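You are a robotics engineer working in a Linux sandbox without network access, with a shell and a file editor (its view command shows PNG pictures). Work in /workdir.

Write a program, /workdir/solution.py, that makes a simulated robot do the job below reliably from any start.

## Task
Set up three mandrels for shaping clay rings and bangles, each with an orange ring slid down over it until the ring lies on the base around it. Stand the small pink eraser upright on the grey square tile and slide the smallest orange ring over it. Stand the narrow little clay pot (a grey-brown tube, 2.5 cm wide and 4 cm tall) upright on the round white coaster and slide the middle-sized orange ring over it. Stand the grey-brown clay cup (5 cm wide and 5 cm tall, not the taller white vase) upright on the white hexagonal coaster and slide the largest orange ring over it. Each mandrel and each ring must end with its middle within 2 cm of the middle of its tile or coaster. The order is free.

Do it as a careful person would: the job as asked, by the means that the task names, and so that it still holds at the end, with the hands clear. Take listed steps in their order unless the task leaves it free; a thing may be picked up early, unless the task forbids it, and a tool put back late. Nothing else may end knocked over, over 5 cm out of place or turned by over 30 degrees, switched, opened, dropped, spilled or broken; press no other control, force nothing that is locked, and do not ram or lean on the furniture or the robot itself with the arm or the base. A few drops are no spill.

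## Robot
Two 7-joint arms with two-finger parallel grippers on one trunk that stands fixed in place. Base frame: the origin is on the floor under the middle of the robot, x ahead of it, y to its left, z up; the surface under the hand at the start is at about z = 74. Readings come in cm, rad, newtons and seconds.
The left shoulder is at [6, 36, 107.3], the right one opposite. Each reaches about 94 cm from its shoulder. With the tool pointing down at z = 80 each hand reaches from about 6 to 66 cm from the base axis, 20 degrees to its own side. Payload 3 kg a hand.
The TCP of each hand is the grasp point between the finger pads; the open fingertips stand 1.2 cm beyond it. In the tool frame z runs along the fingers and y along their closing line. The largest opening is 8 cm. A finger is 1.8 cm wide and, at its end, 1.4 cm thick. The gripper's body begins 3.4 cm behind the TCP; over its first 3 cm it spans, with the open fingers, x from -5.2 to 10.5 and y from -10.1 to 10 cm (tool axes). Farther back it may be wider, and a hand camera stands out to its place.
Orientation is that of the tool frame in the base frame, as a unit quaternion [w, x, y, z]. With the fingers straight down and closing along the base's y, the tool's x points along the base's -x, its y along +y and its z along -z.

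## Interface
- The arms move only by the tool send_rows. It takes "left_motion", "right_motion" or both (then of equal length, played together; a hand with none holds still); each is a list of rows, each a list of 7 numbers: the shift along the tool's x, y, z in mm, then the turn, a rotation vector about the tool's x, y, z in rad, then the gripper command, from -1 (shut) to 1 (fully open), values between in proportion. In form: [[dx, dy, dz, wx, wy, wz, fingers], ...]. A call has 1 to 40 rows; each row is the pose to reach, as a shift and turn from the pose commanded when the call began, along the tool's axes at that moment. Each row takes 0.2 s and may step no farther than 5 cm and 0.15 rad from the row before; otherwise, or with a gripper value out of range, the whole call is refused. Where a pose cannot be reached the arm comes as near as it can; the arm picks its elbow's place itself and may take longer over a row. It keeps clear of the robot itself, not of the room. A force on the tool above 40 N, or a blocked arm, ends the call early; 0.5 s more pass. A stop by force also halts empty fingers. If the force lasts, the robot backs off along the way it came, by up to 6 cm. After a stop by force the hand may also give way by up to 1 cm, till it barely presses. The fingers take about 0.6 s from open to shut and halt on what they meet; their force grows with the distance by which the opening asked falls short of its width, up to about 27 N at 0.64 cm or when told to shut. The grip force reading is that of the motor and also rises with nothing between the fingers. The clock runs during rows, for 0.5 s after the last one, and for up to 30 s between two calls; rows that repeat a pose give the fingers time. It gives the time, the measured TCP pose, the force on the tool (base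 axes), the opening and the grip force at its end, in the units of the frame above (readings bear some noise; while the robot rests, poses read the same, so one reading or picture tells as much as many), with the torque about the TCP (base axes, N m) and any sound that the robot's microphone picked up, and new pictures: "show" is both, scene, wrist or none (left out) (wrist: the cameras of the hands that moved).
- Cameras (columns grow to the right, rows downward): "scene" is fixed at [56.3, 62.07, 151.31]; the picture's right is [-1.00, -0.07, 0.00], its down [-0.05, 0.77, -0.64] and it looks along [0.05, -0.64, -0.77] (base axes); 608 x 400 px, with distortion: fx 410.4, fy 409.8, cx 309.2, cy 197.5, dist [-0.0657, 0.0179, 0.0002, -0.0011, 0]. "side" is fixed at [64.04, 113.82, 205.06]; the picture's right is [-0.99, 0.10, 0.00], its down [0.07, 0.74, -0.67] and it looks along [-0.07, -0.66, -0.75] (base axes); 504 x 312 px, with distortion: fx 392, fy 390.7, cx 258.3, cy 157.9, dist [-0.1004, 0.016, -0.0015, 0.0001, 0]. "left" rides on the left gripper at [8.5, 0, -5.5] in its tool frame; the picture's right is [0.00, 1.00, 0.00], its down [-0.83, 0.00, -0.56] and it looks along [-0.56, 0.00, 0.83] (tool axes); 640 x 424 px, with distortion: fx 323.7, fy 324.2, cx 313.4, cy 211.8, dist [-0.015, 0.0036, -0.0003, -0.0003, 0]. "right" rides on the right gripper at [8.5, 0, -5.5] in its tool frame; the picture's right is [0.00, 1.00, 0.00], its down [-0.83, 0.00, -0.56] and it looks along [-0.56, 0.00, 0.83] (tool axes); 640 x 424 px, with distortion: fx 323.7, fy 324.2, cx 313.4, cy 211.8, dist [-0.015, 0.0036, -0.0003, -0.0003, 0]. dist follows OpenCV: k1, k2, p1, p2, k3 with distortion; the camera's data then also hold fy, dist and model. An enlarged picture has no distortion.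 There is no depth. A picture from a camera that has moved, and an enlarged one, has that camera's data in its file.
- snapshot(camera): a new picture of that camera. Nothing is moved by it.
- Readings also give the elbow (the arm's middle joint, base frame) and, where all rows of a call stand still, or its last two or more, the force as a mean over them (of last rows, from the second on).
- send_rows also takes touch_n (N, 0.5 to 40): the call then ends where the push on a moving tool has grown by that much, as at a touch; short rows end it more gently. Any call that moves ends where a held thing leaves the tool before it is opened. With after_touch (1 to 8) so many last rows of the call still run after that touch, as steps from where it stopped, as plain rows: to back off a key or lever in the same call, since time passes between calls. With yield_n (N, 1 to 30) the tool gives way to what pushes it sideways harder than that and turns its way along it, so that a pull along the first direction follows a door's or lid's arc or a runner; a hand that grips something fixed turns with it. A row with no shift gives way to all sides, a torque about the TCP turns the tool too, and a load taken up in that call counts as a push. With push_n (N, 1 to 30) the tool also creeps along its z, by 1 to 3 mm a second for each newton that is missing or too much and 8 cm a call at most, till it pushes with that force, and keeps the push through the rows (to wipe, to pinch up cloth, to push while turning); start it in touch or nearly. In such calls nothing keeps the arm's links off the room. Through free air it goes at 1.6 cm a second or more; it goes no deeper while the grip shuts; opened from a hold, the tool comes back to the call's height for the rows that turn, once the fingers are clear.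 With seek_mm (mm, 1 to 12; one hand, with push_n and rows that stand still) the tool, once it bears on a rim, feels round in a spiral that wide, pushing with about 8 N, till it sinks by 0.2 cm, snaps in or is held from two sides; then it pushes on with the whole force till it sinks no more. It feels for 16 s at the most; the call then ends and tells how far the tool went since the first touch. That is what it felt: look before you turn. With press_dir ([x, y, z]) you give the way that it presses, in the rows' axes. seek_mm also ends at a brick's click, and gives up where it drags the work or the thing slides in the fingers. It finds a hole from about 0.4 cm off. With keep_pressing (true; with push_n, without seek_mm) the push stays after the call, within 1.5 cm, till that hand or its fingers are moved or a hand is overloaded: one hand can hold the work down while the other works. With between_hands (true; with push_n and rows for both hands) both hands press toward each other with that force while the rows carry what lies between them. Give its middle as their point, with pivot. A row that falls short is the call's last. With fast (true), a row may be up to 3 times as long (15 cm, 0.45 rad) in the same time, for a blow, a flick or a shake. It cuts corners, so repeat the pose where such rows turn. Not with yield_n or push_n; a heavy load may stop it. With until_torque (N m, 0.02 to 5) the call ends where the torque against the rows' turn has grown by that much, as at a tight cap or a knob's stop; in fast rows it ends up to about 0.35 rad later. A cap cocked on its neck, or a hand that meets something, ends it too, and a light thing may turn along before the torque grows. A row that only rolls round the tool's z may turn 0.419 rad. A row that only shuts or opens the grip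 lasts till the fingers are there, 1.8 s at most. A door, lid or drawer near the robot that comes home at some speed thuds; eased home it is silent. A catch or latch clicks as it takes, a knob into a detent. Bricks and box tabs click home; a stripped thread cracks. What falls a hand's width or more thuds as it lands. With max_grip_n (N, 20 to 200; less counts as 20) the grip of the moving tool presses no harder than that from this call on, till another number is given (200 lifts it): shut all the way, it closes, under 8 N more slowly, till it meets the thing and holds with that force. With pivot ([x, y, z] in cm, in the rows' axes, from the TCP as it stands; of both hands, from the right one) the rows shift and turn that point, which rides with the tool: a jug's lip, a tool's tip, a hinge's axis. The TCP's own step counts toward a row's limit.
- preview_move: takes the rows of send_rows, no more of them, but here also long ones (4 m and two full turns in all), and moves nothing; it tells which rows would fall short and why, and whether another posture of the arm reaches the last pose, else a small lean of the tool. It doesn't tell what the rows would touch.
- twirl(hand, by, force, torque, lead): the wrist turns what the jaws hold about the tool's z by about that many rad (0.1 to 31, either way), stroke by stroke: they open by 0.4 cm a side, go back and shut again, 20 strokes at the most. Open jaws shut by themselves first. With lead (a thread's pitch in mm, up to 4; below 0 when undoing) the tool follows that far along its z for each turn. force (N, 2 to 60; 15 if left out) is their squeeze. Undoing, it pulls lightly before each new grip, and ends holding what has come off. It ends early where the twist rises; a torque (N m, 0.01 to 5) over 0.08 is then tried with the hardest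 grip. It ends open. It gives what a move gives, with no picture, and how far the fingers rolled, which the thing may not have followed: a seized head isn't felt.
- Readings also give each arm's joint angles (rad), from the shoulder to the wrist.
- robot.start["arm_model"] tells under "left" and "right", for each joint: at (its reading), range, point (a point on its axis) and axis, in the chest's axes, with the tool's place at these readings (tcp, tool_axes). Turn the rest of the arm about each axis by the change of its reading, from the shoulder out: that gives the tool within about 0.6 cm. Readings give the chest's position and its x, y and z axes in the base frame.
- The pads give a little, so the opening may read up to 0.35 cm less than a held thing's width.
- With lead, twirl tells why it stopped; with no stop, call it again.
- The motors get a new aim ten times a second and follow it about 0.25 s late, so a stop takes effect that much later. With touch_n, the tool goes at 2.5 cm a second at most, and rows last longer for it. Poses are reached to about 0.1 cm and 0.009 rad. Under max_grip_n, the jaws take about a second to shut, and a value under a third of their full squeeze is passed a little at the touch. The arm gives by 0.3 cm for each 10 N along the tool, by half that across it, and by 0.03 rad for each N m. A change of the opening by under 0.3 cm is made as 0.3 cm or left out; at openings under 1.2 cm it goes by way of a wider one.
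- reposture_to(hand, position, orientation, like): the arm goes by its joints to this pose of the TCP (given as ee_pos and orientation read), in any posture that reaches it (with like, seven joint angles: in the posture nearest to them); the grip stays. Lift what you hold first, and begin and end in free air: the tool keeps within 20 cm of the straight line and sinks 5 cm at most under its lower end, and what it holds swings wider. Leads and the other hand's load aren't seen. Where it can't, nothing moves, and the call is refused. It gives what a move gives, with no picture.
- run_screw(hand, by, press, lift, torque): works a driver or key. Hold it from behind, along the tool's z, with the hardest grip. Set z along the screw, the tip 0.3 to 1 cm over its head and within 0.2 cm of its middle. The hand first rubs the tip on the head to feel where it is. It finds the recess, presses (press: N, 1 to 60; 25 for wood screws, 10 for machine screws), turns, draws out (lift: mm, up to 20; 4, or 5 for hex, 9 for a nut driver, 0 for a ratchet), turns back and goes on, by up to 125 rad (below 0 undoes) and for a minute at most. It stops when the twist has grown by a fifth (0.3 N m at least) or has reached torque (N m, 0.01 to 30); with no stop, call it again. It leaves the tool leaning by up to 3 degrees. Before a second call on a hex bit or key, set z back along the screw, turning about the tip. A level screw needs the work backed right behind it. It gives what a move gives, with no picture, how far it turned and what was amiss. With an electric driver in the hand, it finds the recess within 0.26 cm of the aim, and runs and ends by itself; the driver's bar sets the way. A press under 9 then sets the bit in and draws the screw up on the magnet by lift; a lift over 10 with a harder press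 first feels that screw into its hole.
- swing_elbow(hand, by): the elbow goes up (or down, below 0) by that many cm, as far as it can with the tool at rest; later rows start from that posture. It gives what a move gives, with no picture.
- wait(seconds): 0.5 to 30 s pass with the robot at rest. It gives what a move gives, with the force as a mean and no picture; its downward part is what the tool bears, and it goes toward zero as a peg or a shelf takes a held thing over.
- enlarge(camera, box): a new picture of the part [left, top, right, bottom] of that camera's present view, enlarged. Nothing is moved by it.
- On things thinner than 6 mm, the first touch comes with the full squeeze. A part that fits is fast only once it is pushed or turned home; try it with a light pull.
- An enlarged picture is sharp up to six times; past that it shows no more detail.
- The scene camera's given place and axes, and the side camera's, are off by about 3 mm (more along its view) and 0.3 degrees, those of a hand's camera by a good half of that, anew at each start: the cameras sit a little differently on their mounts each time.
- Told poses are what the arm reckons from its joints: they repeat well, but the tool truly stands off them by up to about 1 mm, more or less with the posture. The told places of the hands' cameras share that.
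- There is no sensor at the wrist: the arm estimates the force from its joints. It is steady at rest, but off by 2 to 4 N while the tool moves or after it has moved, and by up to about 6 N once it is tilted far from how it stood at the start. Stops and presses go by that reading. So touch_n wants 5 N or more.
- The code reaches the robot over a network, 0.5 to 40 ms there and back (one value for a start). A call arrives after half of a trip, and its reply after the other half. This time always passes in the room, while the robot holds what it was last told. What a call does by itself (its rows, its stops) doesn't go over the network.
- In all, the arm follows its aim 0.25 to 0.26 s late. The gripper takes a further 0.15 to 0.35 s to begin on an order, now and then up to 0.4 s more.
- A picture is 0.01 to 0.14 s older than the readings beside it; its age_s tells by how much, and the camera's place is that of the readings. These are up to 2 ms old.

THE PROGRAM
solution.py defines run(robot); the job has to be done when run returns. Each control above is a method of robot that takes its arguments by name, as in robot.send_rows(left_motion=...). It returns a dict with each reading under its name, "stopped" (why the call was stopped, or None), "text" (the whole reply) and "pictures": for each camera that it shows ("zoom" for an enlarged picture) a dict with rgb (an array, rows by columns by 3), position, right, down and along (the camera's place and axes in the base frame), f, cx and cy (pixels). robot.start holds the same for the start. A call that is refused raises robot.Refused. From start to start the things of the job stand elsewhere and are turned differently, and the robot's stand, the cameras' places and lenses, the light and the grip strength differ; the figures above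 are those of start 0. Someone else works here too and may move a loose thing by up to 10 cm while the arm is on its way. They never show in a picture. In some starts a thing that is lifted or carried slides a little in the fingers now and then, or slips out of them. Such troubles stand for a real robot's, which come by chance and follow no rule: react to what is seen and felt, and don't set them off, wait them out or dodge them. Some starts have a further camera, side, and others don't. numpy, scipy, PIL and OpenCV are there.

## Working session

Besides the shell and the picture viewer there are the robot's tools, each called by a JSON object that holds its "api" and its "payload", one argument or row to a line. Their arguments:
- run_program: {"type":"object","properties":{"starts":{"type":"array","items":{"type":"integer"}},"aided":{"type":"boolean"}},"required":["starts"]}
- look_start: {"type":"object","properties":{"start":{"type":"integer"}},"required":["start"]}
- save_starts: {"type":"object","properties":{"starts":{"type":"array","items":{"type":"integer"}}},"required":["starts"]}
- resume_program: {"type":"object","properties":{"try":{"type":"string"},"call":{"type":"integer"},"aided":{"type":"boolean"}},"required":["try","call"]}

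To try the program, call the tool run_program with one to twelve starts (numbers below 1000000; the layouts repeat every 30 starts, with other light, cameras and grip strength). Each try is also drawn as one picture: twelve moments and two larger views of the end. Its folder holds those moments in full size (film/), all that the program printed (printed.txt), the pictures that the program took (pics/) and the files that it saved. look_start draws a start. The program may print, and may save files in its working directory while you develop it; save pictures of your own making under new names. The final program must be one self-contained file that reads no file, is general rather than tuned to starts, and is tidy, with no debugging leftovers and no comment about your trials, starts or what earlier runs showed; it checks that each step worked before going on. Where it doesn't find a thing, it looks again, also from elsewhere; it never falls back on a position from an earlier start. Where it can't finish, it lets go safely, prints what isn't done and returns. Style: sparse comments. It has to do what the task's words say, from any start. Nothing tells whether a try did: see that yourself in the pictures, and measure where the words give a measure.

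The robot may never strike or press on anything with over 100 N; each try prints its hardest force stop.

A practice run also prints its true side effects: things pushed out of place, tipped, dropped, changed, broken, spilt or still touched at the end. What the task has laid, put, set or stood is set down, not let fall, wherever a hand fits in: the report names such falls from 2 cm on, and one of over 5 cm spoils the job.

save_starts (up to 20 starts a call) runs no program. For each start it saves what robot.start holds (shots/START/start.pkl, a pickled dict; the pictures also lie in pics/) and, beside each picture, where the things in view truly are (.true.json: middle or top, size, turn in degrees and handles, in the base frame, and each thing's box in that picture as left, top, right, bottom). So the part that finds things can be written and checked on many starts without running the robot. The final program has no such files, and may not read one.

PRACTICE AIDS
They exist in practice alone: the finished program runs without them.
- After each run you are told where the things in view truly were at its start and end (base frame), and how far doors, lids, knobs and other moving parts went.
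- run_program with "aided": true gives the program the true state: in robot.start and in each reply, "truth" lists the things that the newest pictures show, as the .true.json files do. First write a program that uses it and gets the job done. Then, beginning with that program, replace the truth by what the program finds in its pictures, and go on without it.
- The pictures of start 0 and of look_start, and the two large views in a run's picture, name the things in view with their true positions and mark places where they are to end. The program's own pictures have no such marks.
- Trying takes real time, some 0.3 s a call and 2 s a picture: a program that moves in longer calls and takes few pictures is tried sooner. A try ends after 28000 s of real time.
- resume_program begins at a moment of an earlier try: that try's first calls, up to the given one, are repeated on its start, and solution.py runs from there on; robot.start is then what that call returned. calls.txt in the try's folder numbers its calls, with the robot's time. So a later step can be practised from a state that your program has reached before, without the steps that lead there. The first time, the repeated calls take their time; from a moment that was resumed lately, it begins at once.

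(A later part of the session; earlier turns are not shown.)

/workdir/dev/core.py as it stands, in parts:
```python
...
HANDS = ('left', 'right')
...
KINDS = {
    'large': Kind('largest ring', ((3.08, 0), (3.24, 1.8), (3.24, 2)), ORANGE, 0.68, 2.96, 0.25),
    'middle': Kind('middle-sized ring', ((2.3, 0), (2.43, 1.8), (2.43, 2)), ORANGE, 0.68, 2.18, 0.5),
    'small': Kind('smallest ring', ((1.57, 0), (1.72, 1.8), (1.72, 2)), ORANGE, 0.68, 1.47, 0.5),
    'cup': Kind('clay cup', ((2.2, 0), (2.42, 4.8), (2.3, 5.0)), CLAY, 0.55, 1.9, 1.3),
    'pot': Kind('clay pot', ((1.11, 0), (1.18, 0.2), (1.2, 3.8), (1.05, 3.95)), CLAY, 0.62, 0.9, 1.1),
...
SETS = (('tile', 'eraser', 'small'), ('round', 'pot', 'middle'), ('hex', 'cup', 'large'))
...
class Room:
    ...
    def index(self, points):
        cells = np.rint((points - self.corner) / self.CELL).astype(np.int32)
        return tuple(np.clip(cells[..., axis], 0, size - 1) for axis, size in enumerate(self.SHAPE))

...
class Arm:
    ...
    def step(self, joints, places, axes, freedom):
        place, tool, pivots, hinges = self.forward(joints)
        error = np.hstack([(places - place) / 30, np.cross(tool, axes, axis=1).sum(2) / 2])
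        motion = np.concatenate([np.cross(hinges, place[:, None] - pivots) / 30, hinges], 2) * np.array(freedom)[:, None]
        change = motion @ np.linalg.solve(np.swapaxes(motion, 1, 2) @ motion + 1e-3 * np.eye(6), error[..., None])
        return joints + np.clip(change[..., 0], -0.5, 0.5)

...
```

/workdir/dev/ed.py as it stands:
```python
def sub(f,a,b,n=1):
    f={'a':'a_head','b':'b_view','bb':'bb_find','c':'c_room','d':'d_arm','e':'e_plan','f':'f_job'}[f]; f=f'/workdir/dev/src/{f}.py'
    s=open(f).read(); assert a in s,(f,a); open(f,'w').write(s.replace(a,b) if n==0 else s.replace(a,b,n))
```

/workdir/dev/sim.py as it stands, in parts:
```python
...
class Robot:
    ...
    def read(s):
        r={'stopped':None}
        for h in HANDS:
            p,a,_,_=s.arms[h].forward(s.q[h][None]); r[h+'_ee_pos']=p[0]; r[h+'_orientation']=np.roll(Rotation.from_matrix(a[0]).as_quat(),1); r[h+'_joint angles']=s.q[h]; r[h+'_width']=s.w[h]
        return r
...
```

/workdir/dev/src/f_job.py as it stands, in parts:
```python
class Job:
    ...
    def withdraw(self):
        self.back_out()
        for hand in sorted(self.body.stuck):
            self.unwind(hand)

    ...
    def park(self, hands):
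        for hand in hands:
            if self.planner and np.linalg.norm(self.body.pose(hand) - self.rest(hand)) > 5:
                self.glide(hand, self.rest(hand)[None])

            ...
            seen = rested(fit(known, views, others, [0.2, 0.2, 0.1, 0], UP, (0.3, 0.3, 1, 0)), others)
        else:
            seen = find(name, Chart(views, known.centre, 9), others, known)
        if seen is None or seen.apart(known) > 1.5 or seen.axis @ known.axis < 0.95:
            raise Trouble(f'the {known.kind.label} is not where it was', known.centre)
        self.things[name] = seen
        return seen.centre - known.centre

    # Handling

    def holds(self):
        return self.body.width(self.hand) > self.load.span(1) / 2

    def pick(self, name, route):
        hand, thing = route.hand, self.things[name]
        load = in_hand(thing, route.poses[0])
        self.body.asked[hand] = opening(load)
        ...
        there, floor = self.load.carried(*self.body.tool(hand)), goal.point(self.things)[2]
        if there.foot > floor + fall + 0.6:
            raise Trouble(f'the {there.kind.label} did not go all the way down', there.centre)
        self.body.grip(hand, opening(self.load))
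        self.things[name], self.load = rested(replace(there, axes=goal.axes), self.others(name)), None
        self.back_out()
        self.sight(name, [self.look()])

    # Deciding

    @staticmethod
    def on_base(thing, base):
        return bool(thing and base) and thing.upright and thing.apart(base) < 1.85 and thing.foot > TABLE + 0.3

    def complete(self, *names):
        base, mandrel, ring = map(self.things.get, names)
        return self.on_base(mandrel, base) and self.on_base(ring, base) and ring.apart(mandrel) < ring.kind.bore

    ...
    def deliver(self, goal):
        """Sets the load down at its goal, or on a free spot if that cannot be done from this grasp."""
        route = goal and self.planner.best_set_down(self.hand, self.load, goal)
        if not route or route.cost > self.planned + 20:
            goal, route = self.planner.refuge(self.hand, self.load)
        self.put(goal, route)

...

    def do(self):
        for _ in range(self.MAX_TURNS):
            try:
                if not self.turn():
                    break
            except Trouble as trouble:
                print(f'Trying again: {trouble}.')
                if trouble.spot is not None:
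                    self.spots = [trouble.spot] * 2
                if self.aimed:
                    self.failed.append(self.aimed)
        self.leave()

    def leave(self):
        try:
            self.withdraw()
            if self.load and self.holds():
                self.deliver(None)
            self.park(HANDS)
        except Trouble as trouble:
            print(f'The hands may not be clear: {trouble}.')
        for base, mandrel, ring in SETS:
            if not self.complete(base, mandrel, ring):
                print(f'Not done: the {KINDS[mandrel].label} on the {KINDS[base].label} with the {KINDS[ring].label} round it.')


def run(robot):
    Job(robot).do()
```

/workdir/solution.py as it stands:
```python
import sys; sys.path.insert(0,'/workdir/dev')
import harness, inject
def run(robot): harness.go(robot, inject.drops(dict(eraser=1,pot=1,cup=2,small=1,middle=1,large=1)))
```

```bash
cd /workdir; cat dev/src/e_plan.py; cat dev/build.py dev/harness.py dev/inject.py dev/simsome.sh
```

```text
@dataclass
class Route:
    """The way out from a grasp or a set-down: low, lifted, moved aside, and high enough to look."""
    hand: str
    poses: np.ndarray
    cost: float

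    def moved(self, shift):
        return replace(self, poses=shifted(self.poses, shift))


@dataclass
class Goal:
    """Where a thing is to go: round a mandrel, off the middle of a base, or to a spot on the bench."""
    base: str = None
    mandrel: str = None
    spot: np.ndarray = field(default_factory=lambda: np.zeros(2))
    axes: np.ndarray = field(default_factory=lambda: np.eye(3))

    def point(self, things):
        if not self.base:
            return np.append(self.spot, TABLE)
        return np.append(things[self.mandrel or self.base].centre[:2] + self.spot, things[self.base].top)

    def tilt(self, load):
        """The hand's tilt that comes nearest to standing or laying the load as is wanted."""
        tilts = np.arange(-38, 58, 0.5)
        leans = np.arccos(np.clip((tool_axes(grid([0], [0], [0], [0], tilts)) @ load.axis)[:, 2], -1, 1))
        return tilts[np.argmin(abs(leans - np.arccos(self.axes[2, 2])) + abs(tilts) / 1000)]


@dataclass
class Plan:
    name: str
    grasp: Route
    goal: Goal
    cost: float


def opening(load):
    return min(load.span(1) + 1.7, 8.0)


def in_hand(thing, pose):
    return thing.relative(pose[:3], tool_axes(pose))


def grasp_poses(thing, yaws, tilt):
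    """Near the top of a thing that stands; one that lies is taken across its head, or end to end."""
    poses = grid([0], [0], [0], yaws, [tilt])
    load = in_hand(thing, poses[0])
    if thing.upright:
        offset = UP * (thing.rise - thing.kind.grip_depth)
    elif abs(load.axis[1]) < 0.7:
        offset = thing.axis * (thing.kind.height / 2 - 1.1)
    else:
        offset = UP * (thing.rise - 0.8)
    poses = shifted(poses, thing.centre + offset - tool_axes(poses) @ PAD)
    spheres = fingers(opening(load))
    lowest = (to_base(poses[0], spheres[:, :3])[:, 2] - spheres[:, 3]).min()
    return shifted(poses, max(thing.foot + 0.3 - lowest, 0) * UP)


def held(name, tilt):
    thing = standing(name, (0, 0))
    return in_hand(thing, grasp_poses(thing, [0], tilt)[0])


def cheapest(options):
    return min(options, key=lambda option: option.cost)


class Planner:
    EASY, TOO_RISKY, AWKWARD = 14.0, 120.0, 200.0
    TILTS = (-34, -30, -24, -17, -9, 0, 12, 24, 34)
    STEEP_TILTS = (-38, -31, -20, 0, 24, 42, 50, 57)

    def __init__(self, room, body, things, failed):
        self.room, self.body, self.things, self.failed = room, body, things, failed

    def clear_of(self, *left_out):
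        self.room.furnish(thing for name, thing in self.things.items() if name not in left_out)

    @staticmethod
    def yaws(hand):
        return -SIDE[hand] * np.arange(-90.0, 225, 10)

    def distrust(self, hand, poses):
        """A cost for poses like those at which something went wrong."""
        return sum(15 * np.exp(-(((poses - pose) / [4, 4, 6, 30, 20]) ** 2).sum(-1)) for other, pose in self.failed if other == hand)

    def burden(self, strain, wrists):
        gaps = self.room.gap(wrists).min((1, 2)) - WRIST_RADIUS
        return strain.max(1) + 30 * np.exp(-gaps / 0.7)

    def routes(self, hand, lows, load, lift, look):
        """The safest route for each low pose, with the load given in the tool frame."""
        away = camera_side(lows[:, 3]) * np.where(lows[:, 4:] > 0, -1, 1)
        aside = np.array([0.0, 3, 5.5])[:, None, None]
        shifts = [0 * aside * UP, (0 * aside + lift) * UP, lift * UP + aside * (away + 0.35 * UP), (lift + look) * UP + aside * away]
        low, lifted, moved, high = (shifted(lows, shift) for shift in shifts)
        samples = np.concatenate([between(low, lifted, 2 + int(lift)), between(lifted, moved, 4)[..., 1:, :],
                                  between(moved, shifted(moved, 12 * UP), 7)[..., 1:, :]], -2)
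        costs = 0.2 * aside[..., 0] + 0.6 * (lows[:, 4] / 20) ** 2
        for spheres, weight, scale in ((fingers(opening(load), load), 12, 0.3), (HAND_SHAPE[hand], 20, 0.45)):
            gaps = self.room.gap(to_base(samples, spheres[:, :3])) - spheres[:, 3]
            risks = weight * np.exp(np.minimum(-gaps.min(-1) / scale, 6))
            costs = costs + 0.5 * risks[..., :-5].max(-1) + 0.7 * risks[..., -6:].max(-1) + (gaps < 0).sum((-1, -2))
        spheres = np.vstack([fingers(opening(load)), HAND_SHAPE[hand]])
        over_table = (to_base(lows, spheres[:, :3])[..., 2] - spheres[:, 3]).min(-1) - TABLE
        costs = costs + 10 * np.exp(np.minimum(-over_table / 0.15, 5))
        best = costs.argmin(0), np.arange(len(lows))
        poses = np.stack([low[best], lifted[best], moved[best], high[best]], 1)
        approach = np.concatenate([shifted(poses[:, 3:], [[[0, 0, 12], [0, 0, 6]]]), poses[:, [3, 2, 1, 0, 0]]], 1)
        across = np.maximum(-SIDE[hand] * lows[:, 1] - 8, 0)
        costs = costs[best] + self.burden(*self.body.arms[hand].reach(approach)) + (across / 8) ** 2
        costs += abs(lows[:, 3] + 40 * SIDE[hand]) / 300 + self.distrust(hand, lows)
        return [Route(hand, *pair) for pair in zip(poses, costs)]

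    def grasps(self, hand, thing):
        """The best route for each way in which the thing can sit in the hand."""
        self.clear_of(thing.name)
        if thing.upright:
            choices = itertools.product([self.yaws(hand)], self.TILTS)
        else:
            yaws = np.degrees(np.arctan2(thing.axis[1], thing.axis[0])) + np.arange(-450, 451, 90)
            choices = itertools.product(yaws[abs(yaws + 65 * SIDE[hand]) < 160, None], self.STEEP_TILTS)
        for yaws, tilt in choices:
            lows = grasp_poses(thing, yaws, tilt)
            yield cheapest(self.routes(hand, lows, in_hand(thing, lows[0]), 0.5, 6.5))

    def low_poses(self, load, goal, yaws, tilt):
        """Poses that set the load down at the goal, and how far it must fall for the hand to miss the mandrel."""
        lows = grid([0], [0], [0], yaws, [tilt])
        axes = tool_axes(lows)
        lows = shifted(lows, goal.point(self.things) + load.carried(0, axes[0]).rise * UP - axes @ load.centre)
        fall, spheres = 0.0, to_base(lows[0], LEFT_HAND[:, :3])
        while goal.mandrel and (self.things[goal.mandrel].distance(spheres + fall * UP) - LEFT_HAND[:, 3]).min() < 0.3:
            fall += 0.1
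        return shifted(lows, fall * UP), fall

    def set_downs(self, hand, load, goal, tilt):
        self.clear_of(load.name, goal.base, goal.mandrel)
        lows, fall = self.low_poses(load, goal, self.yaws(hand), tilt)
        lift, look = (KINDS[goal.mandrel].height + 0.6 - fall, 3.0) if goal.mandrel else (1.0, 3.5)
        leans = np.degrees(np.arccos(np.clip(tool_axes(lows) @ load.axis @ goal.axes[:, 2], -1, 1)))
        hides_base = bool(goal.base) and tilt > 40
        extras = 2 * fall ** 2 + (leans / (3 if goal.mandrel else 6)) ** 2 + 25 * hides_base
        near = leans < leans.min() + 12
        return [replace(route, cost=route.cost + extra) for route, extra in zip(self.routes(hand, lows[near], load, lift, look), extras[near])]

    def best_set_down(self, hand, load, goal):
        tilts = np.unique(np.clip(goal.tilt(load) + np.array([-8, -4, 0, 4, 8]), -42, 62))
        return cheapest(route for tilt in tilts for route in self.set_downs(hand, load, goal, tilt))

    def transfer(self, thing, goal):
        """The grasp from which the thing is brought to the goal most safely, and the cost of both ends."""
        best = Plan(thing.name, None, goal, self.TOO_RISKY)
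        for grasp in sorted((grasp for hand in HANDS for grasp in self.grasps(hand, thing)), key=lambda route: route.cost):
            if grasp.cost < best.cost:
                load = in_hand(thing, grasp.poses[0])
                cost = grasp.cost + cheapest(self.set_downs(grasp.hand, load, goal, goal.tilt(load))).cost
                best = cheapest([best, Plan(thing.name, grasp, goal, cost)])
        return best

    def plan(self, name, goal):
        """How to bring a thing to its goal, by way of a free spot if that is safer."""
        thing = self.things[name]
        best = self.transfer(thing, goal)
        for stop in self.stops(name, not thing.upright) if best.cost > self.EASY else []:
            if best.cost > self.EASY and (stop.apart(thing) > 3 or stop.axis @ thing.axis < 0.8):
                first = self.transfer(thing, Goal(spot=stop.centre[:2], axes=stop.axes))
                if first.cost + 4 < best.cost:
                    best = cheapest([best, replace(first, cost=first.cost + 4 + self.transfer(stop, goal).cost)])
        return best

    def stops(self, name, also_lying):
        spot = self.free_spot(name).spot
        return [standing(name, spot)] + [lying(name, spot, turn) for turn in np.radians([180, 135, 225, 90, 270]) if also_lying]

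    def refuge(self, hand, load):
        """A goal and a route to be rid of the load, upright if the grasp allows it."""
        goals = [Goal(spot=stop.centre[:2], axes=stop.axes) for stop in self.stops(load.name, True)]
        return min(((goal, self.best_set_down(hand, load, goal)) for goal in goals), key=lambda pair: pair[1].cost - 30 * pair[0].axes[2, 2])

    def supposing(self, things):
        return Planner(self.room, self.body, {**self.things, **{thing.name: thing for thing in things}}, self.failed)

    def mandrel_goal(self, base, mandrel, ring):
        """Off the middle of the base where that leaves the hand more room to bring the ring."""
        slack = {'tile': 1.1, 'round': 1.0, 'hex': 0.4}[base]
        goals, costs = [], []
        for spot in np.vstack([[0, 0], slack * camera_side(np.arange(0.0, 360, 45))[:, :2]]):
            goals.append(Goal(base, spot=spot))
            point = goals[-1].point(self.things)
            after = self.supposing([standing(mandrel, point, point[2])])
            costs.append(min(cheapest(after.set_downs(hand, held(ring, tilt), Goal(base, mandrel), tilt)).cost
                             for hand in HANDS for tilt in (-30, -17, 0, 24)) + spot @ spot)
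            if costs[0] < 2.5:
                break
        return goals[np.argmin(costs)]

    def free_spot(self, name):
        """A bare, roomy place on the bench that both hands reach."""
        self.clear_of(name)
        spots = self.room.cells[:, :, 2]
        space = np.minimum(self.room.field[:, :, 2], ndimage.distance_transform_edt(self.room.bare) * self.room.CELL + 1.5)
        worth = (np.minimum(space - KINDS[name].radius, 3) + 0.3 * np.minimum(self.room.field[:, :, 16], 14)
                 - np.linalg.norm(spots[..., :2] - [min(self.room.edge - 22, 52), 0], axis=-1) ** 2 / 200)
        return Goal(spot=spots.reshape(-1, 3)[worth.argmax(), :2])

    def outlook(self, hands, spot, offset, load):
        """The hand and the pose from which a camera best looks down on a spot."""
        self.room.furnish([])
        options = []
        for hand in hands:
            poses = shifted(grid((0, -6), [0], TABLE + np.array([11, 16, 23]), self.yaws(hand)[::3], (0, 22)), np.append(spot[:2] + offset, 0))
            spheres = np.vstack([fingers(8.0, load), HAND_SHAPE[hand]])
            strain, wrists = self.body.arms[hand].reach(poses[:, None])
            gaps = np.minimum((self.room.gap(to_base(poses, spheres[:, :3])) - spheres[:, 3]).min(1),
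                              self.room.gap(wrists[:, -1]).min(1) - WRIST_RADIUS)
            eyes = to_base(poses, self.body.mount[hand][None])[:, 0]
            sight = self.room.gap(between(np.append(spot[:2], TABLE + 3), eyes, 30)).min(1)
            slant = np.linalg.norm(eyes[:, :2] - spot[:2] - offset, axis=1) / (eyes[:, 2] - TABLE)
            costs = (np.exp(np.minimum(5 - 2 * gaps, 8)) + 10 * np.exp(-sight) + strain[:, -1] + 3 * slant + 0.3 * poses[:, 2]
                     + abs(poses - self.body.pose(hand)) @ [0.05, 0.05, 0, 0.015, 0] + self.distrust(hand, poses)
                     + (max(-SIDE[hand] * spot[1] - 8, 0) / 8) ** 2)
            options.append((costs.min(), hand, poses[costs.argmin()]))
        return min(options, key=lambda option: option[0])[1:]

    def awkwardness(self, hand, paths, twist=1.0):
        return self.burden(*self.body.arms[hand].follow(self.body.joints(hand), paths, twist))

    def way(self, hand, onward, width, load):
        """A path to the first of these poses, round or over all that is in the way, and low when the hand carries."""
        self.clear_of()
        start, goal = self.body.pose(hand), onward[0]
        spots = np.vstack([grid(self.room.edge - np.array([8, 16, 26, 36]), range(-30, 41, 10)), (start + goal)[:2] / 2])
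        turns = [*between(start, goal, 3)[:, 3:], *between(start, goal, 3)[:, 3:] * [1, 0]]
        vias = np.unique([[*spot, max(start[2], goal[2]), *turn] for spot in spots for turn in turns], axis=0)
        paths = np.concatenate([between(start, vias, 24), between(vias, goal, 24)[:, 1:]], 1)
        spheres = np.vstack([fingers(width, load), HAND_SHAPE[hand]])
        wrists = self.body.arms[hand].follow(self.body.joints(hand), paths)[1]
        points = np.concatenate([to_base(paths, spheres[:, :3]), wrists], 2)
        radii = np.append(spheres[:, 3], [WRIST_RADIUS] * 2)
        back = np.maximum(radii + 1 - self.room.to_wall(points), 0).max(-1)
        paths[..., 0] -= back
        points[..., 0] -= back[..., None]
        short = np.full(back.shape, -np.inf)
        for radius in np.unique(radii):
            some = points[:, :, radii == radius]
            floor = np.maximum(self.room.floor(radius + 1.5), TABLE + radius + 2.4)
            short = np.maximum(short, (floor[self.room.index(some)[:2]] - some[..., 2]).max(-1))
        need = paths[..., 2] + (short if load else np.maximum(short + 1.5, 0))
        need[:, [0, -1]] = np.maximum(need[:, [0, -1]], [start[2], goal[2]])
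        steps = np.linalg.norm(np.diff(paths, axis=1, prepend=paths[:, :1]) * [1, 1, 0, 0.15, 0.2], axis=-1)
        along = steps.cumsum(1)
        paths[..., 2] = (need[:, None] - 0.8 * np.maximum(abs(along[:, None] - along[..., None]) - 2, 0)).max(-1)
        whole = np.concatenate([paths, np.tile(onward, (len(paths), 1, 1))], 1)
        awkward = np.array([self.awkwardness(hand, whole, twist) for twist in (0.35, 0.8)])
        costs = (steps * (1 + (paths[..., 2] - TABLE) * (0.3 if load else 0.02))).sum(1) + abs(np.diff(paths[..., 2])).sum(1)
        costs += 20 * np.maximum(radii + 1 - self.room.to_shoulders(points), 0).max(-1).sum(1)
        best = (costs + 25 * np.log1p(awkward / 8).sum(0)).argmin()
        path = paths[best]
        return np.vstack([shifted(start, (path[0, 2] - start[2]) * UP), path, shifted(goal, (path[-1, 2] - goal[2]) * UP), goal]), awkward[:, best].min()


import glob,os
_t='\n\n'.join(open(f).read().strip('\n')+'\n' for f in sorted(glob.glob('/workdir/dev/src/*.py')))
if not os.path.exists('/workdir/dev/core.py') or open('/workdir/dev/core.py').read()!=_t:
    _f=f'/workdir/dev/core.{os.getpid()}.tmp'; open(_f,'w').write(_t); os.replace(_f,'/workdir/dev/core.py')
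import sys,os,re,pickle,time,traceback,importlib.util,numpy as np
sys.path.insert(0,'/workdir/dev')
from truth import NAMES,offset
class Rec:
    def __init__(s,robot):
        s.r=robot; s.start=robot.start; s.Refused=robot.Refused; s.st={k:v for k,v in robot.start.items() if k!='pictures'}; s.log=[]; s.T={}; s.n=0; s.f=open('log.txt','w'); s.tag='start'; s.job=None; s.flaps={}; s.moves=[]
        s.see(robot.start)
        for c,p in robot.start['pictures'].items():
            if c in('left','right'): s.log.append(dict(tag='start',cam=c,pic=p,st=dict(s.st),truth=dict(s.T)))
    def say(s,*a): print(f"[{s.n} {s.st['t']:.0f}s]",*a,file=s.f,flush=True)
    def see(s,rep):
        inv={v:k for k,v in NAMES.items()}; s.fresh=set()
        for t in rep.get('truth') or []:
            if 'flap' in t['name']:
                a=t['now']
                old=s.flaps.get(t['name'])
                if old is not None and old!=a: s.say('FLAP',t['name'],old,a,s.tag,*[(h,s.st[h+'_ee_pos'],s.st[h+'_joint angles']) for h in('left','right') if abs(s.st[h+'_ee_pos'][1])<55])
                s.flaps[t['name']]=a
            if t['name'] in inv:
                n=inv[t['name']]; o=s.T.get(n); s.fresh.add(n)
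                held=s.job and s.job.load and s.job.load.name==n
                if o and not held and np.linalg.norm(np.subtract(o['centre'],t['centre']))>.25 and not o.get('held'): s.say('TRUTH MOVED',n,o['centre'],'->',t['centre'],'tilt',t['tilt'],'yaw',o['yaw'],t['yaw'])
                s.T[n]=dict(t,held=bool(held))
    def __getattr__(s,name):
        f=getattr(s.r,name)
        def call(**kw):
            rep=f(**kw); s.n+=1
            s.st.update({k:v for k,v in rep.items() if k not in('pictures','truth','arm_model')})
            s.moves.append((s.n,name,s.tag,{k:v for k,v in s.st.items() if k.startswith(('left_','right_'))},kw))
            if name=='send_rows' and kw.get('show'): s.see(rep)
            if name=='snapshot':
                s.see(rep); c=kw['camera']; j=s.job
                s.log.append(dict(tag=s.tag,n=s.n,cam=c,pic=rep['pictures'][c],st={k:v for k,v in s.st.items() if k not in('arm_model','text','truth')},truth=dict(s.T),fresh=set(s.fresh),
                    mount=j and j.body.mount[c].copy(),wood=j and j.body.wood[c],load=j and j.load and vars(j.load).copy(),things=j and {k:vars(v).copy() for k,v in j.things.items()}))
            extra=[l for l in rep.get('text','').split('\n') if ': [' not in l and not re.match(r'(t|left_\w+|right_\w+|truth|pictures?|stops so far):',l)] if name!='snapshot' else []
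            extra=[l for l in extra if not l.startswith('hardest press of base')]
            if name=='reposture_to': kw={}
            if extra and s.tag=='put' and 'touch_n' in kw and 'changed by as' in extra[0]: s.say('   touch',*re.findall(r'row \d+|[\d.]+ N',extra[0]),len(kw[s.job.hand+'_motion']))
            elif extra: s.say(name,s.tag,{k:v for k,v in kw.items() if 'motion' not in k},' | '.join(extra)[:260])
            return rep
        return call
def fmt(x):
    if isinstance(x,np.ndarray): return str(np.round(x,2).tolist())
    if isinstance(x,float): return f'{x:.2f}'
    if isinstance(x,(tuple,list)): return '('+', '.join(fmt(y) for y in x[:5])+')'
    n=type(x).__name__
    if n=='Thing': return f'{x.name}@{fmt(x.centre)}'+('' if x.axis[2]>.9999 else f' ax{fmt(x.axis)}')
    if n=='Route': return f'{x.hand} {fmt(x.poses[0])} aside {np.linalg.norm(x.poses[2,:2]-x.poses[0,:2]):.0f} cost {x.cost:.1f}'
    if n=='Goal': return f'goal({x.base},{x.mandrel},{fmt(x.spot)})'+('' if x.axes[2,2]>.9 else ' LAY')
    if n=='View': return 'view'
    return str(x)
def trace(rec,owner,name,tag=False,show=True):
    if not hasattr(owner,name): return
    f=getattr(owner,name)
    def g(*a,**k):
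        old=rec.tag; args=[x for x in a if type(x).__name__ not in('Job','Planner','Body')]
        if tag: rec.tag=name; rec.say('>',name,*map(fmt,args))
        try: r=f(*a,**k)
        finally: rec.tag=old
        if show and not tag: rec.say('  ',name,*map(fmt,args[:1]),'->',fmt(r))
        return r
    setattr(owner,name,g)
def go(robot,patch=None):
    spec=importlib.util.spec_from_file_location('core','/workdir/dev/core.py'); core=importlib.util.module_from_spec(spec); sys.modules['core']=core; spec.loader.exec_module(core)
    rec=Rec(robot); rec.seed=int(re.findall(r'start(\d+)',os.getcwd())[0])
    init=core.Job.__init__
    def init2(self,r): init(self,r); rec.job=self
    core.Job.__init__=init2
    core.print=lambda *a:(rec.say('PRINT',*a),print(*a))
    def err(th,fresh=True):
        t=rec.T.get(th.name)
        if not t: return ''
        return f" ERR {fmt(th.centre-t['centre'])} tilt {np.degrees(np.arccos(min(th.axis[2],1))):.0f}/{t['tilt']}"+(f" dir {np.degrees(np.arctan2(th.axis[1],th.axis[0])):.0f}/{t['yaw']}" if t['tilt']>30 else '')+('' if th.name in rec.fresh else ' stale')
    find=core.find
    def find2(name,chart,others,known=None):
        r=find(name,chart,others,known); rec.say('   find',name,len(chart.views),fmt(r),(f'like {core.likeness(r,chart.views,others):.2f}'+err(r)) if r else ('MISS '+(f'like {core.likeness(known,chart.views,others):.2f}'+err(known) if known else '')))
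        return r
    core.find=find2
    sight=core.Job.sight
    def sight2(self,name,views):
        r=sight(self,name,views)
        if len(views)>1: rec.say('   refine',name,'like 1',err(self.things[name]))
        return r
    core.Job.sight=sight2
    look=core.Job.look
    def look2(self):
        v=look(self)
        if self.load: rec.say('   load',fmt(self.load.centre),f'up {core.upright_tilt(self.load.axis):.0f} w {self.body.width(self.hand)} like {core.likeness(v.screens[0],[v],self.others(None)):.2f}',err(v.screens[0]))
        return v
    core.Job.look=look2
    if patch: patch(core,rec)
    for n in('survey','pick','put','look_round','inspect','leave'): trace(rec,core.Job,n,True)
    trace(rec,core.Planner,'outlook'); trace(rec,core.Job,'unwind',True)
    try: core.run(rec); rec.say('END')
    except Exception as e: rec.say('CRASH',traceback.format_exc()); print('CRASH',repr(e))
    finally: pickle.dump(rec.log,open('log.pkl','wb')); pickle.dump(rec.moves,open('moves.pkl','wb'))
import numpy as np
def drops(counts,high=1.5):
    def patch(core,rec):
        rng=np.random.default_rng(rec.seed); left=dict(counts); deliver=core.Job.deliver
        def deliver2(J,goal):
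            n=J.load.name
            if not(goal and goal.base and left.get(n)): return deliver(J,goal)
            left[n]-=1; P=J.planner; h=J.hand; a=J.body.pose(h)[:2]; b=goal.point(J.things)[:2]; up=core.upright_tilt(J.load.axis); best=None
            for k in range(40):
                u=rng.uniform(); spot=a*u+b*(1-u)+rng.normal(0,2+k/5,2)
                if not J.edge-36<spot[0]<J.edge-8: continue
                tilts=[t for t in (up+48,up-48,up+60,up-60) if -42<t<60] if n in core.MANDRELS else [up+rng.uniform(-15,15)]
                if not tilts: tilts=[0.]
                t=tilts[rng.integers(len(tilts))]; g=core.Goal(spot=spot); P.clear_of(); lows,_=P.low_poses(J.load,g,P.yaws(h),t)
                r=core.cheapest(P.routes(h,core.shifted(lows,high*core.UP),J.load,1.,3.))
                if r.cost<9: break
            rec.say('INJECT',n,spot.round(1),round(t-up))
            J.travel(h,r.poses[::-1]); J.go({h:r.poses[2::-1]},1.5); J.body.grip(h,8.); J.go({h:r.poses[1:]},1.5); J.body.grip(h,0.); J.aimed=None
            raise core.Trouble('injected',J.body.pose(h))
        core.Job.deliver=deliver2
    return patch
cd /workdir; python3 dev/build.py; (python3 dev/sim.py $1 > /tmp/a.txt 2>&1 & python3 dev/sim.py $2 > /tmp/b.txt 2>&1; wait); cat /tmp/a.txt /tmp/b.txt | sed 's/  */ /g' | cut -c1-170
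```

```bash
cd /workdir; python3 - <<'EOF'
import sys; sys.path.insert(0,'dev')
from ed import sub
src=open('dev/src/f_job.py').read()
i=src.index("    def do(self):"); j=src.index("def run(robot):")
new='''    def leave(self):
        self.withdraw()
        if self.load and self.holds():
            self.deliver(None)
        self.park(HANDS)

    def persist(self, step, tries):
        """Repeats a step while it has more to do or runs into trouble."""
        for _ in range(tries):
            try:
                if not step():
                    return
            except Trouble as trouble:
                print(f'Trying again: {trouble}.')
                if trouble.spot is not None:
                    self.spots = [trouble.spot] * 2
                if self.aimed:
                    self.failed.append(self.aimed)

    def do(self):
        self.persist(self.turn, self.MAX_TURNS)
        self.persist(self.leave, 4)
        for base, mandrel, ring in SETS:
            if not self.complete(base, mandrel, ring):
                print(f'Not done: the {KINDS[mandrel].label} on the {KINDS[base].label} with the {KINDS[ring].label} round it.')


'''
open('dev/src/f_job.py','w').write(src[:i]+new+src[j:])
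for c in ('Moving','Looking','Handling','Deciding'):
    sub('f', f"    # {c}\n\n", "")
EOF
python3 dev/build.py; cat dev/sim.py | head -80; time bash dev/simsome.sh "12 29 15" "8 11 17"
```

```text
from t_plan import *
import core
def fol(arm,q,P,R):
    q=q[None].copy(); place,axes,piv,hin=arm.forward(q); out=[]
    for p,r in zip(P,R):
      for _ in range(2):
        tw=np.cross(axes,r[None],axis=1).sum(2)/2; err=np.hstack([(p-place)/30,tw])
        M=np.concatenate([np.cross(hin,place[:,None]-piv)/30,hin],2)
        for _ in range(2):
            n=q+(M@np.linalg.solve(np.swapaxes(M,1,2)@M+1e-3*np.eye(6),err[...,None]))[...,0]; out_=(n[0]<arm.limits[:,0])|(n[0]>arm.limits[:,1])
            if not out_.any(): break
            M[0,out_]=0
        q=np.clip(n,*arm.limits.T)
        place,axes,piv,hin=arm.forward(q)
      out.append(q[0])
    return np.array(out)
class Robot:
    Refused=ValueError
    def __init__(s,seed):
        s.start=pickle.load(open(f'shots/{seed%30}/start.pkl','rb')); st=s.start
        s.arms={h:Arm(st['arm_model'][h],np.array(st['chest position']),np.array(st['chest axes'])) for h in HANDS}
        s.q={h:np.array(st[h+'_joint angles']) for h in HANDS}; s.w=dict.fromkeys(HANDS,8.); s.t=0; s.rec=[]; s.job=None; s.nrep=0; s.dev=0
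    def read(s):
        r={'stopped':None}
        for h in HANDS:
            p,a,_,_=s.arms[h].forward(s.q[h][None]); r[h+'_ee_pos']=p[0]; r[h+'_orientation']=np.roll(Rotation.from_matrix(a[0]).as_quat(),1); r[h+'_joint angles']=s.q[h]; r[h+'_width']=s.w[h]
        return r
    def send_rows(s,**kw):
        for h in HANDS:
            if h+'_motion' in kw:
                rows=np.array(kw[h+'_motion']); d=np.diff(np.vstack([np.zeros(7),rows]),axis=0); assert np.linalg.norm(d[:,:3],axis=1).max()<=50 and len(rows)<=40
                p,a,_,_=s.arms[h].forward(s.q[h][None]); Q=fol(s.arms[h],s.q[h],p+rows[:,:3]@a[0].T/10,a[0]@turning(rows[:,3:6])); s.q[h]=Q[-1]; L=s.arms[h].limits
                sl=np.minimum(Q-L[:,0],L[:,1]-Q); s.rec.append((h,sl.min(),sl.min(0).argmin(),abs(Q[:,2]).max(),Q))
                s.w[h]=(rows[-1,6]+1)*4
                if s.w[h]==0: s.w[h]=2*KINDS[s.job.name].radius
        s.t+=len(rows)*.2+.5; return s.read()
    def reposture_to(s,hand,position,orientation,like):
        s.t+=1.1; q=s.q[hand]; A=s.arms[hand]
        if abs(q[1])>.1 or np.linalg.norm(A.forward(q[None])[0][0]-position)>.5:
            n=fol(A,np.array(like),[np.array(position)]*2,[quat(orientation)]*2)[-1]; s.q[hand]=n; s.nrep+=1; Q=np.linspace(q,n,6); sl=np.minimum(Q-A.limits[:,0],A.limits[:,1]-Q); s.rec.append((hand,sl.min(),sl.min(0).argmin(),abs(Q[:,2]).max(),Q))
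            s.dev=max(s.dev,np.linalg.norm(A.forward((q+n)[None]/2)[0][0]-position))
        return s.read()
def real_room(s):
    run=sorted(glob.glob(f'runs/*_start{s}/log.pkl'))[-1][:-8]; V,T=survey_views(run); S=stereo_of(V,'r'+run[5:]); E=70+offset(s)[0]; P=S.points(E-44)
    return Room(E,S,P,find_carton(P),T.values())
class Sim(Job):
    def survey(s):
        s.body.state.update(s.body.robot.read()); s.sweep(); s.things.update(true_things(s.seed%30)); s.planner=Planner(real_room(s.seed) if s.seed>=300 else moved_room(s.seed),s.body,s.things,s.failed); s.surveys+=1
    def look(s): return None
    def sight(s,n,v): return np.zeros(3)
    def review(s,n,c): pass
    def look_down(s,spot,offs):
        for o in offs: h,p=s.planner.outlook(HANDS,spot,o,None); s.travel(h,p[None])
    def pick(s,n,r):
        s.name=n; P=s.planner; P.clear_of(n); s.txt=f'{n:7}{r.hand:6}pick {r.cost:5.1f} yaw {r.poses[0,3]:4.0f} t {r.poses[0,4]:3.0f} {gaps(P,r,s.things[n].relative(r.poses[0,:3],tool_axes(r.poses[0])))}'; s.c=r.cost; s.k=len(s.body.robot.rec); Job.pick(s,n,r); s.order.append(n[:3]+r.hand[0].upper())
    def put(s,goal,r):
        P=s.planner; P.clear_of(s.load.name,goal.base,goal.mandrel); g=gaps(P,r,s.load); Job.put(s,goal,r); R=s.body.robot.rec[s.k:]; w=min(R,key=lambda x:x[1]); q3=max(x[3] for x in R)
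        if s.c+r.cost>float(os.environ.get('C',11)) or w[1]<.12 or q3>1.3 or VERB: print(f'{s.seed:2}',s.txt,f'| put {r.cost:5.1f} yaw {r.poses[0,3]:4.0f} t {r.poses[0,4]:3.0f}',g,goal.base,goal.spot,f'slack {w[1]:.2f} j{w[2]+1} q3 {q3:.1f}')
VERB=os.environ.get('V')
Body.shoot=lambda s,h,p=None:Shot(h,p,*s.tool(h),s.width(h))
def sim(seed):
    R=Robot(seed); J=Sim(R); R.job=J; J.seed=seed; J.order=[]; J.edge=70+offset(seed)[0]; t=time.time(); J.do()
    w=min(R.rec,key=lambda x:x[1]); print(seed,*J.order,f'sim {R.t:.0f}s cpu {time.time()-t:.0f}s rep {R.nrep} dev {R.dev:.1f} slack {w[1]:.2f} j{w[2]+1} q3 {max(x[3] for x in R.rec):.1f}',flush=True); return J
if __name__=='__main__':
    for s in sys.argv[1:]: sim(int(s))
12 eraser left pick 15.8 yaw -20 t -17 [0.1, 0.7] | put 0.9 yaw -100 t -17 [4.7, 3.6] None [42. -7.5] slack 0.45 j4 q3 0.7
12 small left pick 3.1 yaw -160 t -34 [2.5, 2.5] | put 11.7 yaw -90 t -38 [4.3, 0.4] tile [0. 0.] slack 0.73 j6 q3 0.7
12 eraL eraL smaL smaL potR midL cupL larL sim 283s cpu 38s rep 16 dev 0.5 slack 0.15 j4 q3 0.8
29 eraser left pick 11.9 yaw -70 t -17 [0.5, 0.1] | put 0.8 yaw -50 t -17 [5.4, 3.8] None [45. -8.5] slack 0.56 j6 q3 0.3
29 eraL eraL smaL smaL potR midL cupL larL sim 268s cpu 32s rep 12 dev 0.5 slack 0.36 j4 q3 0.9
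15 eraL smaL potL midL cupL larL sim 209s cpu 14s rep 9 dev 0.5 slack 0.36 j4 q3 0.5
 8 eraser left pick 14.3 yaw -90 t -34 [0.1, 0.2] | put 2.1 yaw -80 t -30 [6.6, 1.8] tile [0. 0.] slack 0.57 j4 q3 0.4
8 eraL smaL potL midL cupL larL sim 186s cpu 14s rep 3 dev 0.5 slack 0.34 j4 q3 0.5
11 eraser left pick 19.3 yaw -100 t -34 [1.7, -0.1] | put 2.4 yaw -100 t -30 [6.8, 3.4] None [45. -8.5] slack 0.60 j4 q3 0.4
11 small right pick 3.5 yaw 130 t 34 [0.8, 2.6] | put 9.2 yaw 120 t 34 [4.0, 0.2] tile [0. 0.] slack 0.66 j2 q3 0.1
11 eraL eraR smaR potL midL cupL larL sim 238s cpu 26s rep 7 dev 0.5 slack 0.36 j4 q3 0.6
17 eraser left pick 22.8 yaw -100 t -34 [0.1, 0.0] | put 3.0 yaw -80 t -34 [4.8, 2.0] tile [0. 1.1] slack 0.54 j4 q3 0.4
17 eraL smaL potL midL cupL larL sim 194s cpu 16s rep 5 dev 0.5 slack 0.50 j4 q3 0.9
real	1m32.730s
user	2m33.932s
sys	0m1.938s
```

```bash
cd /workdir; python3 dev/build.py; cp dev/core.py solution.py; python3 -c "import solution"; wc solution.py
```

```text
 1472  8591 74006 solution.py
```

{"api": "run_program", "payload": {
  "starts": [522,509,525,518],
  "aided": false
}}

```text
start 522: the program ran to its end; ended at 396 s after 258 calls; force stops 0; side effects: none; picture: runs/027_start522/film.png
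truly, at the start (base frame, cm): pink eraser middle [31.1, -29.1, 75.2], turned 36.0 degrees; damp clay tile middle [58.5, -17.7, 74.3], turned 127.0 degrees; small shaping ring middle [61.0, 10.0, 75.0], turned -90.0 degrees; tall clay pot middle [32.2, 9.0, 76.1], turned -90.0 degrees; round clay coaster middle [48.0, 0.5, 74.3], turned -90.0 degrees; medium shaping ring middle [61.0, 18.0, 75.0], turned -90.0 degrees; damp clay cup middle [26.0, -11.0, 76.6], turned -90.0 degrees; hexagonal clay coaster middle [45.3, -16.8, 74.3], turned 76.0 degrees; large shaping ring middle [60.5, 25.9, 75.0], turned 168.0 degrees; back end flap middle [64.2, -31.1, 88.3], turned to 48.0 degrees (shut -90.0, open 48.0); far side flap middle [50.8, -40.7, 89.4], turned to 26.0 degrees (shut -90.0, open 26.0); near side flap middle [48.9, -22.6, 87.1], turned to 78.0 degrees (shut -90.0, open 78.0); packing paper middle [58.7, -34.2, 81.2], its own corners [[58.0, -28.4, 74.4], [56.1, -37.9, 74.4], [56.1, -38.0, 85.9], [58.5, -28.2, 86.8]], 11% lying open; front end flap middle [36.8, -34.1, 89.2], turned to 22.0 degrees (shut -90.0, open 22.0); cardboard box middle [49.9, -32.7, 80.2], turned -84.0 degrees; clay pack middle [51.1, -32.5, 77.4], turned -83.0 degrees
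truly, at the end (base frame, cm): pink eraser middle [58.5, -16.4, 75.9], turned 82.0 degrees; damp clay tile middle [58.5, -17.8, 74.3], turned 127.0 degrees; small shaping ring middle [58.5, -16.8, 75.7], turned -30.0 degrees; tall clay pot middle [48.1, 0.7, 76.7], turned -150.0 degrees; round clay coaster middle [48.0, 0.5, 74.3], turned -90.0 degrees; medium shaping ring middle [47.9, 0.7, 75.7], turned -170.0 degrees; damp clay cup middle [45.3, -16.5, 77.2], turned -50.0 degrees; hexagonal clay coaster middle [45.3, -16.8, 74.3], turned 76.0 degrees; large shaping ring middle [45.4, -16.8, 75.7], turned 135.0 degrees; art brush middle [59.0, 65.6, 86.6], turned -72.0 degrees; art brush middle [60.0, 66.3, 86.6], turned -40.0 degrees; art brush middle [60.5, 67.9, 86.6], turned 8.0 degrees; art brush middle [59.8, 69.0, 86.4], turned 5.0 degrees; far side flap middle [50.8, -40.7, 89.4], turned to 26.0 degrees (shut -90.0, open 26.0); brush jar middle [58.3, 67.6, 81.5], turned -90.0 degrees; wooden modelling spatula middle [41.5, 63.3, 74.2], turned 0.0 degrees
truly, parts that move: back end flap turns from -90 (shut) to 48 (open) degrees: 48 at the start, 48 to 48 on the way, 48 at the end; far side flap turns from -90 (shut) to 26 (open) degrees: 26 at the start, 26 to 26 on the way, 26 at the end; near side flap turns from -90 (shut) to 78 (open) degrees: 78 at the start, 78 to 78 on the way, 78 at the end; front end flap turns from -90 (shut) to 22 (open) degrees: 22 at the start, 22 to 22 on the way, 22 at the end

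start 509: the program ran to its end; ended at 298 s after 202 calls; force stops 0; side effects: none; picture: runs/027_start509/film.png
truly, at the start (base frame, cm): pink eraser middle [64.4, -16.5, 75.2], turned 11.0 degrees; damp clay tile middle [57.2, -17.7, 74.3], turned -55.0 degrees; small shaping ring middle [66.0, 10.0, 75.0], turned -90.0 degrees; tall clay pot middle [37.2, 9.0, 76.1], turned -90.0 degrees; round clay coaster middle [53.0, 0.5, 74.3], turned -90.0 degrees; medium shaping ring middle [67.8, 19.5, 75.0], turned 95.0 degrees; damp clay cup middle [29.9, -27.8, 76.5], turned 42.0 degrees; hexagonal clay coaster middle [63.0, 0.0, 74.3], turned -90.0 degrees; large shaping ring middle [64.0, 27.0, 75.0], turned -90.0 degrees; near side flap middle [53.9, -22.6, 87.1], turned to 78.0 degrees (shut -90.0, open 78.0); back end flap middle [69.2, -31.1, 88.3], turned to 48.0 degrees (shut -90.0, open 48.0); front end flap middle [41.8, -34.1, 89.2], turned to 22.0 degrees (shut -90.0, open 22.0); far side flap middle [55.8, -40.7, 89.4], turned to 26.0 degrees (shut -90.0, open 26.0); packing paper middle [63.7, -34.2, 81.2], its own corners [[63.0, -28.4, 74.4], [61.1, -37.9, 74.4], [61.1, -38.0, 85.9], [63.5, -28.2, 86.8]], 11% lying open; rubber stamp middle [55.5, 44.5, 77.7], turned -80.0 degrees; cardboard box middle [54.9, -32.7, 80.2], turned -84.0 degrees
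truly, at the end (base frame, cm): pink eraser middle [57.2, -16.4, 75.9], turned 10.0 degrees; damp clay tile middle [57.2, -17.7, 74.3], turned -55.0 degrees; small shaping ring middle [57.2, -16.8, 75.7], turned -120.0 degrees; tall clay pot middle [53.1, 0.6, 76.7], turned 180.0 degrees; round clay coaster middle [53.0, 0.5, 74.3], turned -90.0 degrees; medium shaping ring middle [53.0, 0.6, 75.7], turned 75.0 degrees; damp clay cup middle [63.2, -0.2, 77.2], turned 72.0 degrees; hexagonal clay coaster middle [63.0, 0.0, 74.3], turned -90.0 degrees; large shaping ring middle [63.3, -0.2, 75.7], turned -111.0 degrees; art brush middle [64.0, 65.6, 86.6], turned -72.0 degrees; art brush middle [65.0, 66.3, 86.6], turned -40.0 degrees; art brush middle [64.8, 69.0, 86.4], turned 5.0 degrees; art brush middle [65.5, 67.9, 86.6], turned 8.0 degrees; far side flap middle [55.8, -40.7, 89.4], turned to 26.0 degrees (shut -90.0, open 26.0); brush jar middle [63.3, 67.6, 81.5], turned -90.0 degrees; wooden modelling spatula middle [46.5, 63.3, 74.2], turned 0.0 degrees
truly, parts that move: near side flap turns from -90 (shut) to 78 (open) degrees: 78 at the start, 78 to 78 on the way, 78 at the end; back end flap turns from -90 (shut) to 48 (open) degrees: 48 at the start, 48 to 48 on the way, 48 at the end; front end flap turns from -90 (shut) to 22 (open) degrees: 22 at the start, 22 to 22 on the way, 22 at the end; far side flap turns from -90 (shut) to 26 (open) degrees: 26 at the start, 26 to 26 on the way, 26 at the end

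start 525: the program ran to its end; ended at 267 s after 188 calls; force stops 0; side effects: none; picture: runs/027_start525/film.png
truly, at the start (base frame, cm): pink eraser middle [64.0, -16.2, 75.2], turned 180.0 degrees; damp clay tile middle [56.4, -15.7, 74.3], turned 25.0 degrees; small shaping ring middle [62.9, 13.4, 75.0], turned 96.0 degrees; tall clay pot middle [40.8, 10.3, 76.1], turned -90.0 degrees; round clay coaster middle [53.0, 0.5, 74.3], turned -90.0 degrees; medium shaping ring middle [67.7, 19.4, 75.0], turned -5.0 degrees; damp clay cup middle [27.9, -29.0, 76.5], turned -133.0 degrees; hexagonal clay coaster middle [63.2, -3.1, 74.3], turned 51.0 degrees; large shaping ring middle [64.0, 27.0, 75.0], turned -90.0 degrees; near side flap middle [53.9, -22.6, 87.1], turned to 78.0 degrees (shut -90.0, open 78.0); far side flap middle [55.8, -40.7, 89.4], turned to 26.0 degrees (shut -90.0, open 26.0); back end flap middle [69.2, -31.1, 88.3], turned to 48.0 degrees (shut -90.0, open 48.0); front end flap middle [41.8, -34.1, 89.2], turned to 22.0 degrees (shut -90.0, open 22.0); packing paper middle [63.7, -34.2, 81.2], its own corners [[63.0, -28.4, 74.4], [61.1, -37.9, 74.4], [61.1, -38.0, 85.9], [63.5, -28.2, 86.8]], 11% lying open; cardboard box middle [54.9, -32.7, 80.2], turned -84.0 degrees; clay pack middle [56.1, -32.5, 77.4], turned -83.0 degrees
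truly, at the end (base frame, cm): pink eraser middle [56.4, -14.5, 75.9], turned 170.0 degrees; damp clay tile middle [56.4, -15.8, 74.3], turned 25.0 degrees; small shaping ring middle [56.4, -14.7, 75.7], turned 86.0 degrees; tall clay pot middle [53.1, 0.6, 76.7], turned -109.0 degrees; round clay coaster middle [53.0, 0.5, 74.3], turned -90.0 degrees; medium shaping ring middle [53.0, 0.6, 75.7], turned -34.0 degrees; damp clay cup middle [63.2, -3.2, 77.2], turned -33.0 degrees; hexagonal clay coaster middle [63.2, -3.1, 74.3], turned 51.0 degrees; large shaping ring middle [63.4, -3.2, 75.7], turned -79.0 degrees; art brush middle [64.0, 65.6, 86.6], turned -72.0 degrees; art brush middle [65.0, 66.3, 86.6], turned -40.0 degrees; art brush middle [65.5, 67.9, 86.6], turned 8.0 degrees; art brush middle [64.8, 69.0, 86.4], turned 5.0 degrees; far side flap middle [55.8, -40.7, 89.4], turned to 26.0 degrees (shut -90.0, open 26.0); brush jar middle [63.3, 67.6, 81.5], turned -90.0 degrees; wooden modelling spatula middle [46.5, 63.3, 74.2], turned 0.0 degrees
truly, parts that move: near side flap turns from -90 (shut) to 78 (open) degrees: 78 at the start, 78 to 78 on the way, 78 at the end; far side flap turns from -90 (shut) to 26 (open) degrees: 26 at the start, 26 to 26 on the way, 26 at the end; back end flap turns from -90 (shut) to 48 (open) degrees: 48 at the start, 48 to 48 on the way, 48 at the end; front end flap turns from -90 (shut) to 22 (open) degrees: 22 at the start, 22 to 22 on the way, 22 at the end

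start 518: the program ran to its end; ended at 256 s after 180 calls; force stops 1, the hardest at 40 N; side effects: none; picture: runs/027_start518/film.png
truly, at the start (base frame, cm): pink eraser middle [53.8, -9.3, 75.2], turned 77.0 degrees; damp clay tile middle [61.2, -2.4, 74.3], turned 4.0 degrees; small shaping ring middle [64.6, 17.9, 75.0], turned -116.0 degrees; tall clay pot middle [38.9, 20.4, 76.1], turned 71.0 degrees; round clay coaster middle [53.0, 10.5, 74.3], turned -90.0 degrees; medium shaping ring middle [66.0, 28.0, 75.0], turned -90.0 degrees; damp clay cup middle [31.0, -1.0, 76.6], turned -90.0 degrees; hexagonal clay coaster middle [63.0, 10.0, 74.3], turned -90.0 degrees; large shaping ring middle [64.0, 37.0, 75.0], turned -90.0 degrees; near side flap middle [53.9, -12.6, 87.1], turned to 78.0 degrees (shut -90.0, open 78.0); front end flap middle [41.8, -24.1, 89.2], turned to 22.0 degrees (shut -90.0, open 22.0); yellow slip cup middle [38.5, -12.1, 75.6], turned -90.0 degrees; ball stylus middle [52.1, 34.2, 74.5], turned -61.0 degrees; clay crumb middle [51.6, 0.3, 74.3], turned -50.0 degrees; cardboard box middle [54.9, -22.7, 80.2], turned -84.0 degrees; clay pack middle [47.8, -23.5, 77.4], turned -85.0 degrees
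truly, at the end (base frame, cm): pink eraser middle [61.1, -2.2, 75.9], turned 95.0 degrees; damp clay tile middle [61.2, -2.4, 74.3], turned 4.0 degrees; small shaping ring middle [61.2, -2.5, 75.7], turned -156.0 degrees; tall clay pot middle [53.1, 10.4, 76.7], turned 61.0 degrees; round clay coaster middle [53.1, 10.5, 74.3], turned -90.0 degrees; medium shaping ring middle [53.1, 10.4, 75.7], turned -111.0 degrees; damp clay cup middle [63.0, 10.1, 77.2], turned -90.0 degrees; hexagonal clay coaster middle [63.0, 10.0, 74.3], turned -90.0 degrees; large shaping ring middle [63.0, 10.1, 75.7], turned -110.0 degrees; art brush middle [64.0, 75.6, 86.6], turned -72.0 degrees; art brush middle [65.0, 76.3, 86.6], turned -40.0 degrees; art brush middle [65.5, 77.9, 86.6], turned 8.0 degrees; art brush middle [64.8, 79.0, 86.4], turned 5.0 degrees; rubber stamp middle [55.5, 54.5, 77.7], turned -80.0 degrees; pink sponge middle [45.0, 53.5, 75.6]; care card middle [46.5, 64.0, 74.0], its own corners [[39.9, 60.6, 74.0], [52.6, 59.8, 74.0], [53.1, 67.3, 74.0], [40.4, 68.2, 74.0]], 100% lying open
truly, parts that move: near side flap turns from -90 (shut) to 78 (open) degrees: 78 at the start, 78 to 78 on the way, 78 at the end; front end flap turns from -90 (shut) to 22 (open) degrees: 22 at the start, 22 to 22 on the way, 22 at the end; far side flap turns from -90 (shut) to 26 (open) degrees: 26 at the start, 26 to 26 on the way, 26 at the end; back end flap turns from -90 (shut) to 48 (open) degrees: 48 at the start, 48 to 48 on the way, 48 at the end
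```

```bash
cd /workdir; ls runs/027_start518; cat runs/027_start5{22,09,25,18}/printed.txt; head -5 runs/027_start518/calls.txt | cut -c1-300; grep -n -i -E "stop|force" runs/027_start518/calls.txt | head | cut -c1-300
```

```text
calls.txt
film
film.png
pics
printed.txt
solution.py
1 1.8 s send_rows
2 1.8 s snapshot
3 1.9 s snapshot
4 3.4 s send_rows
5 3.4 s snapshot
```

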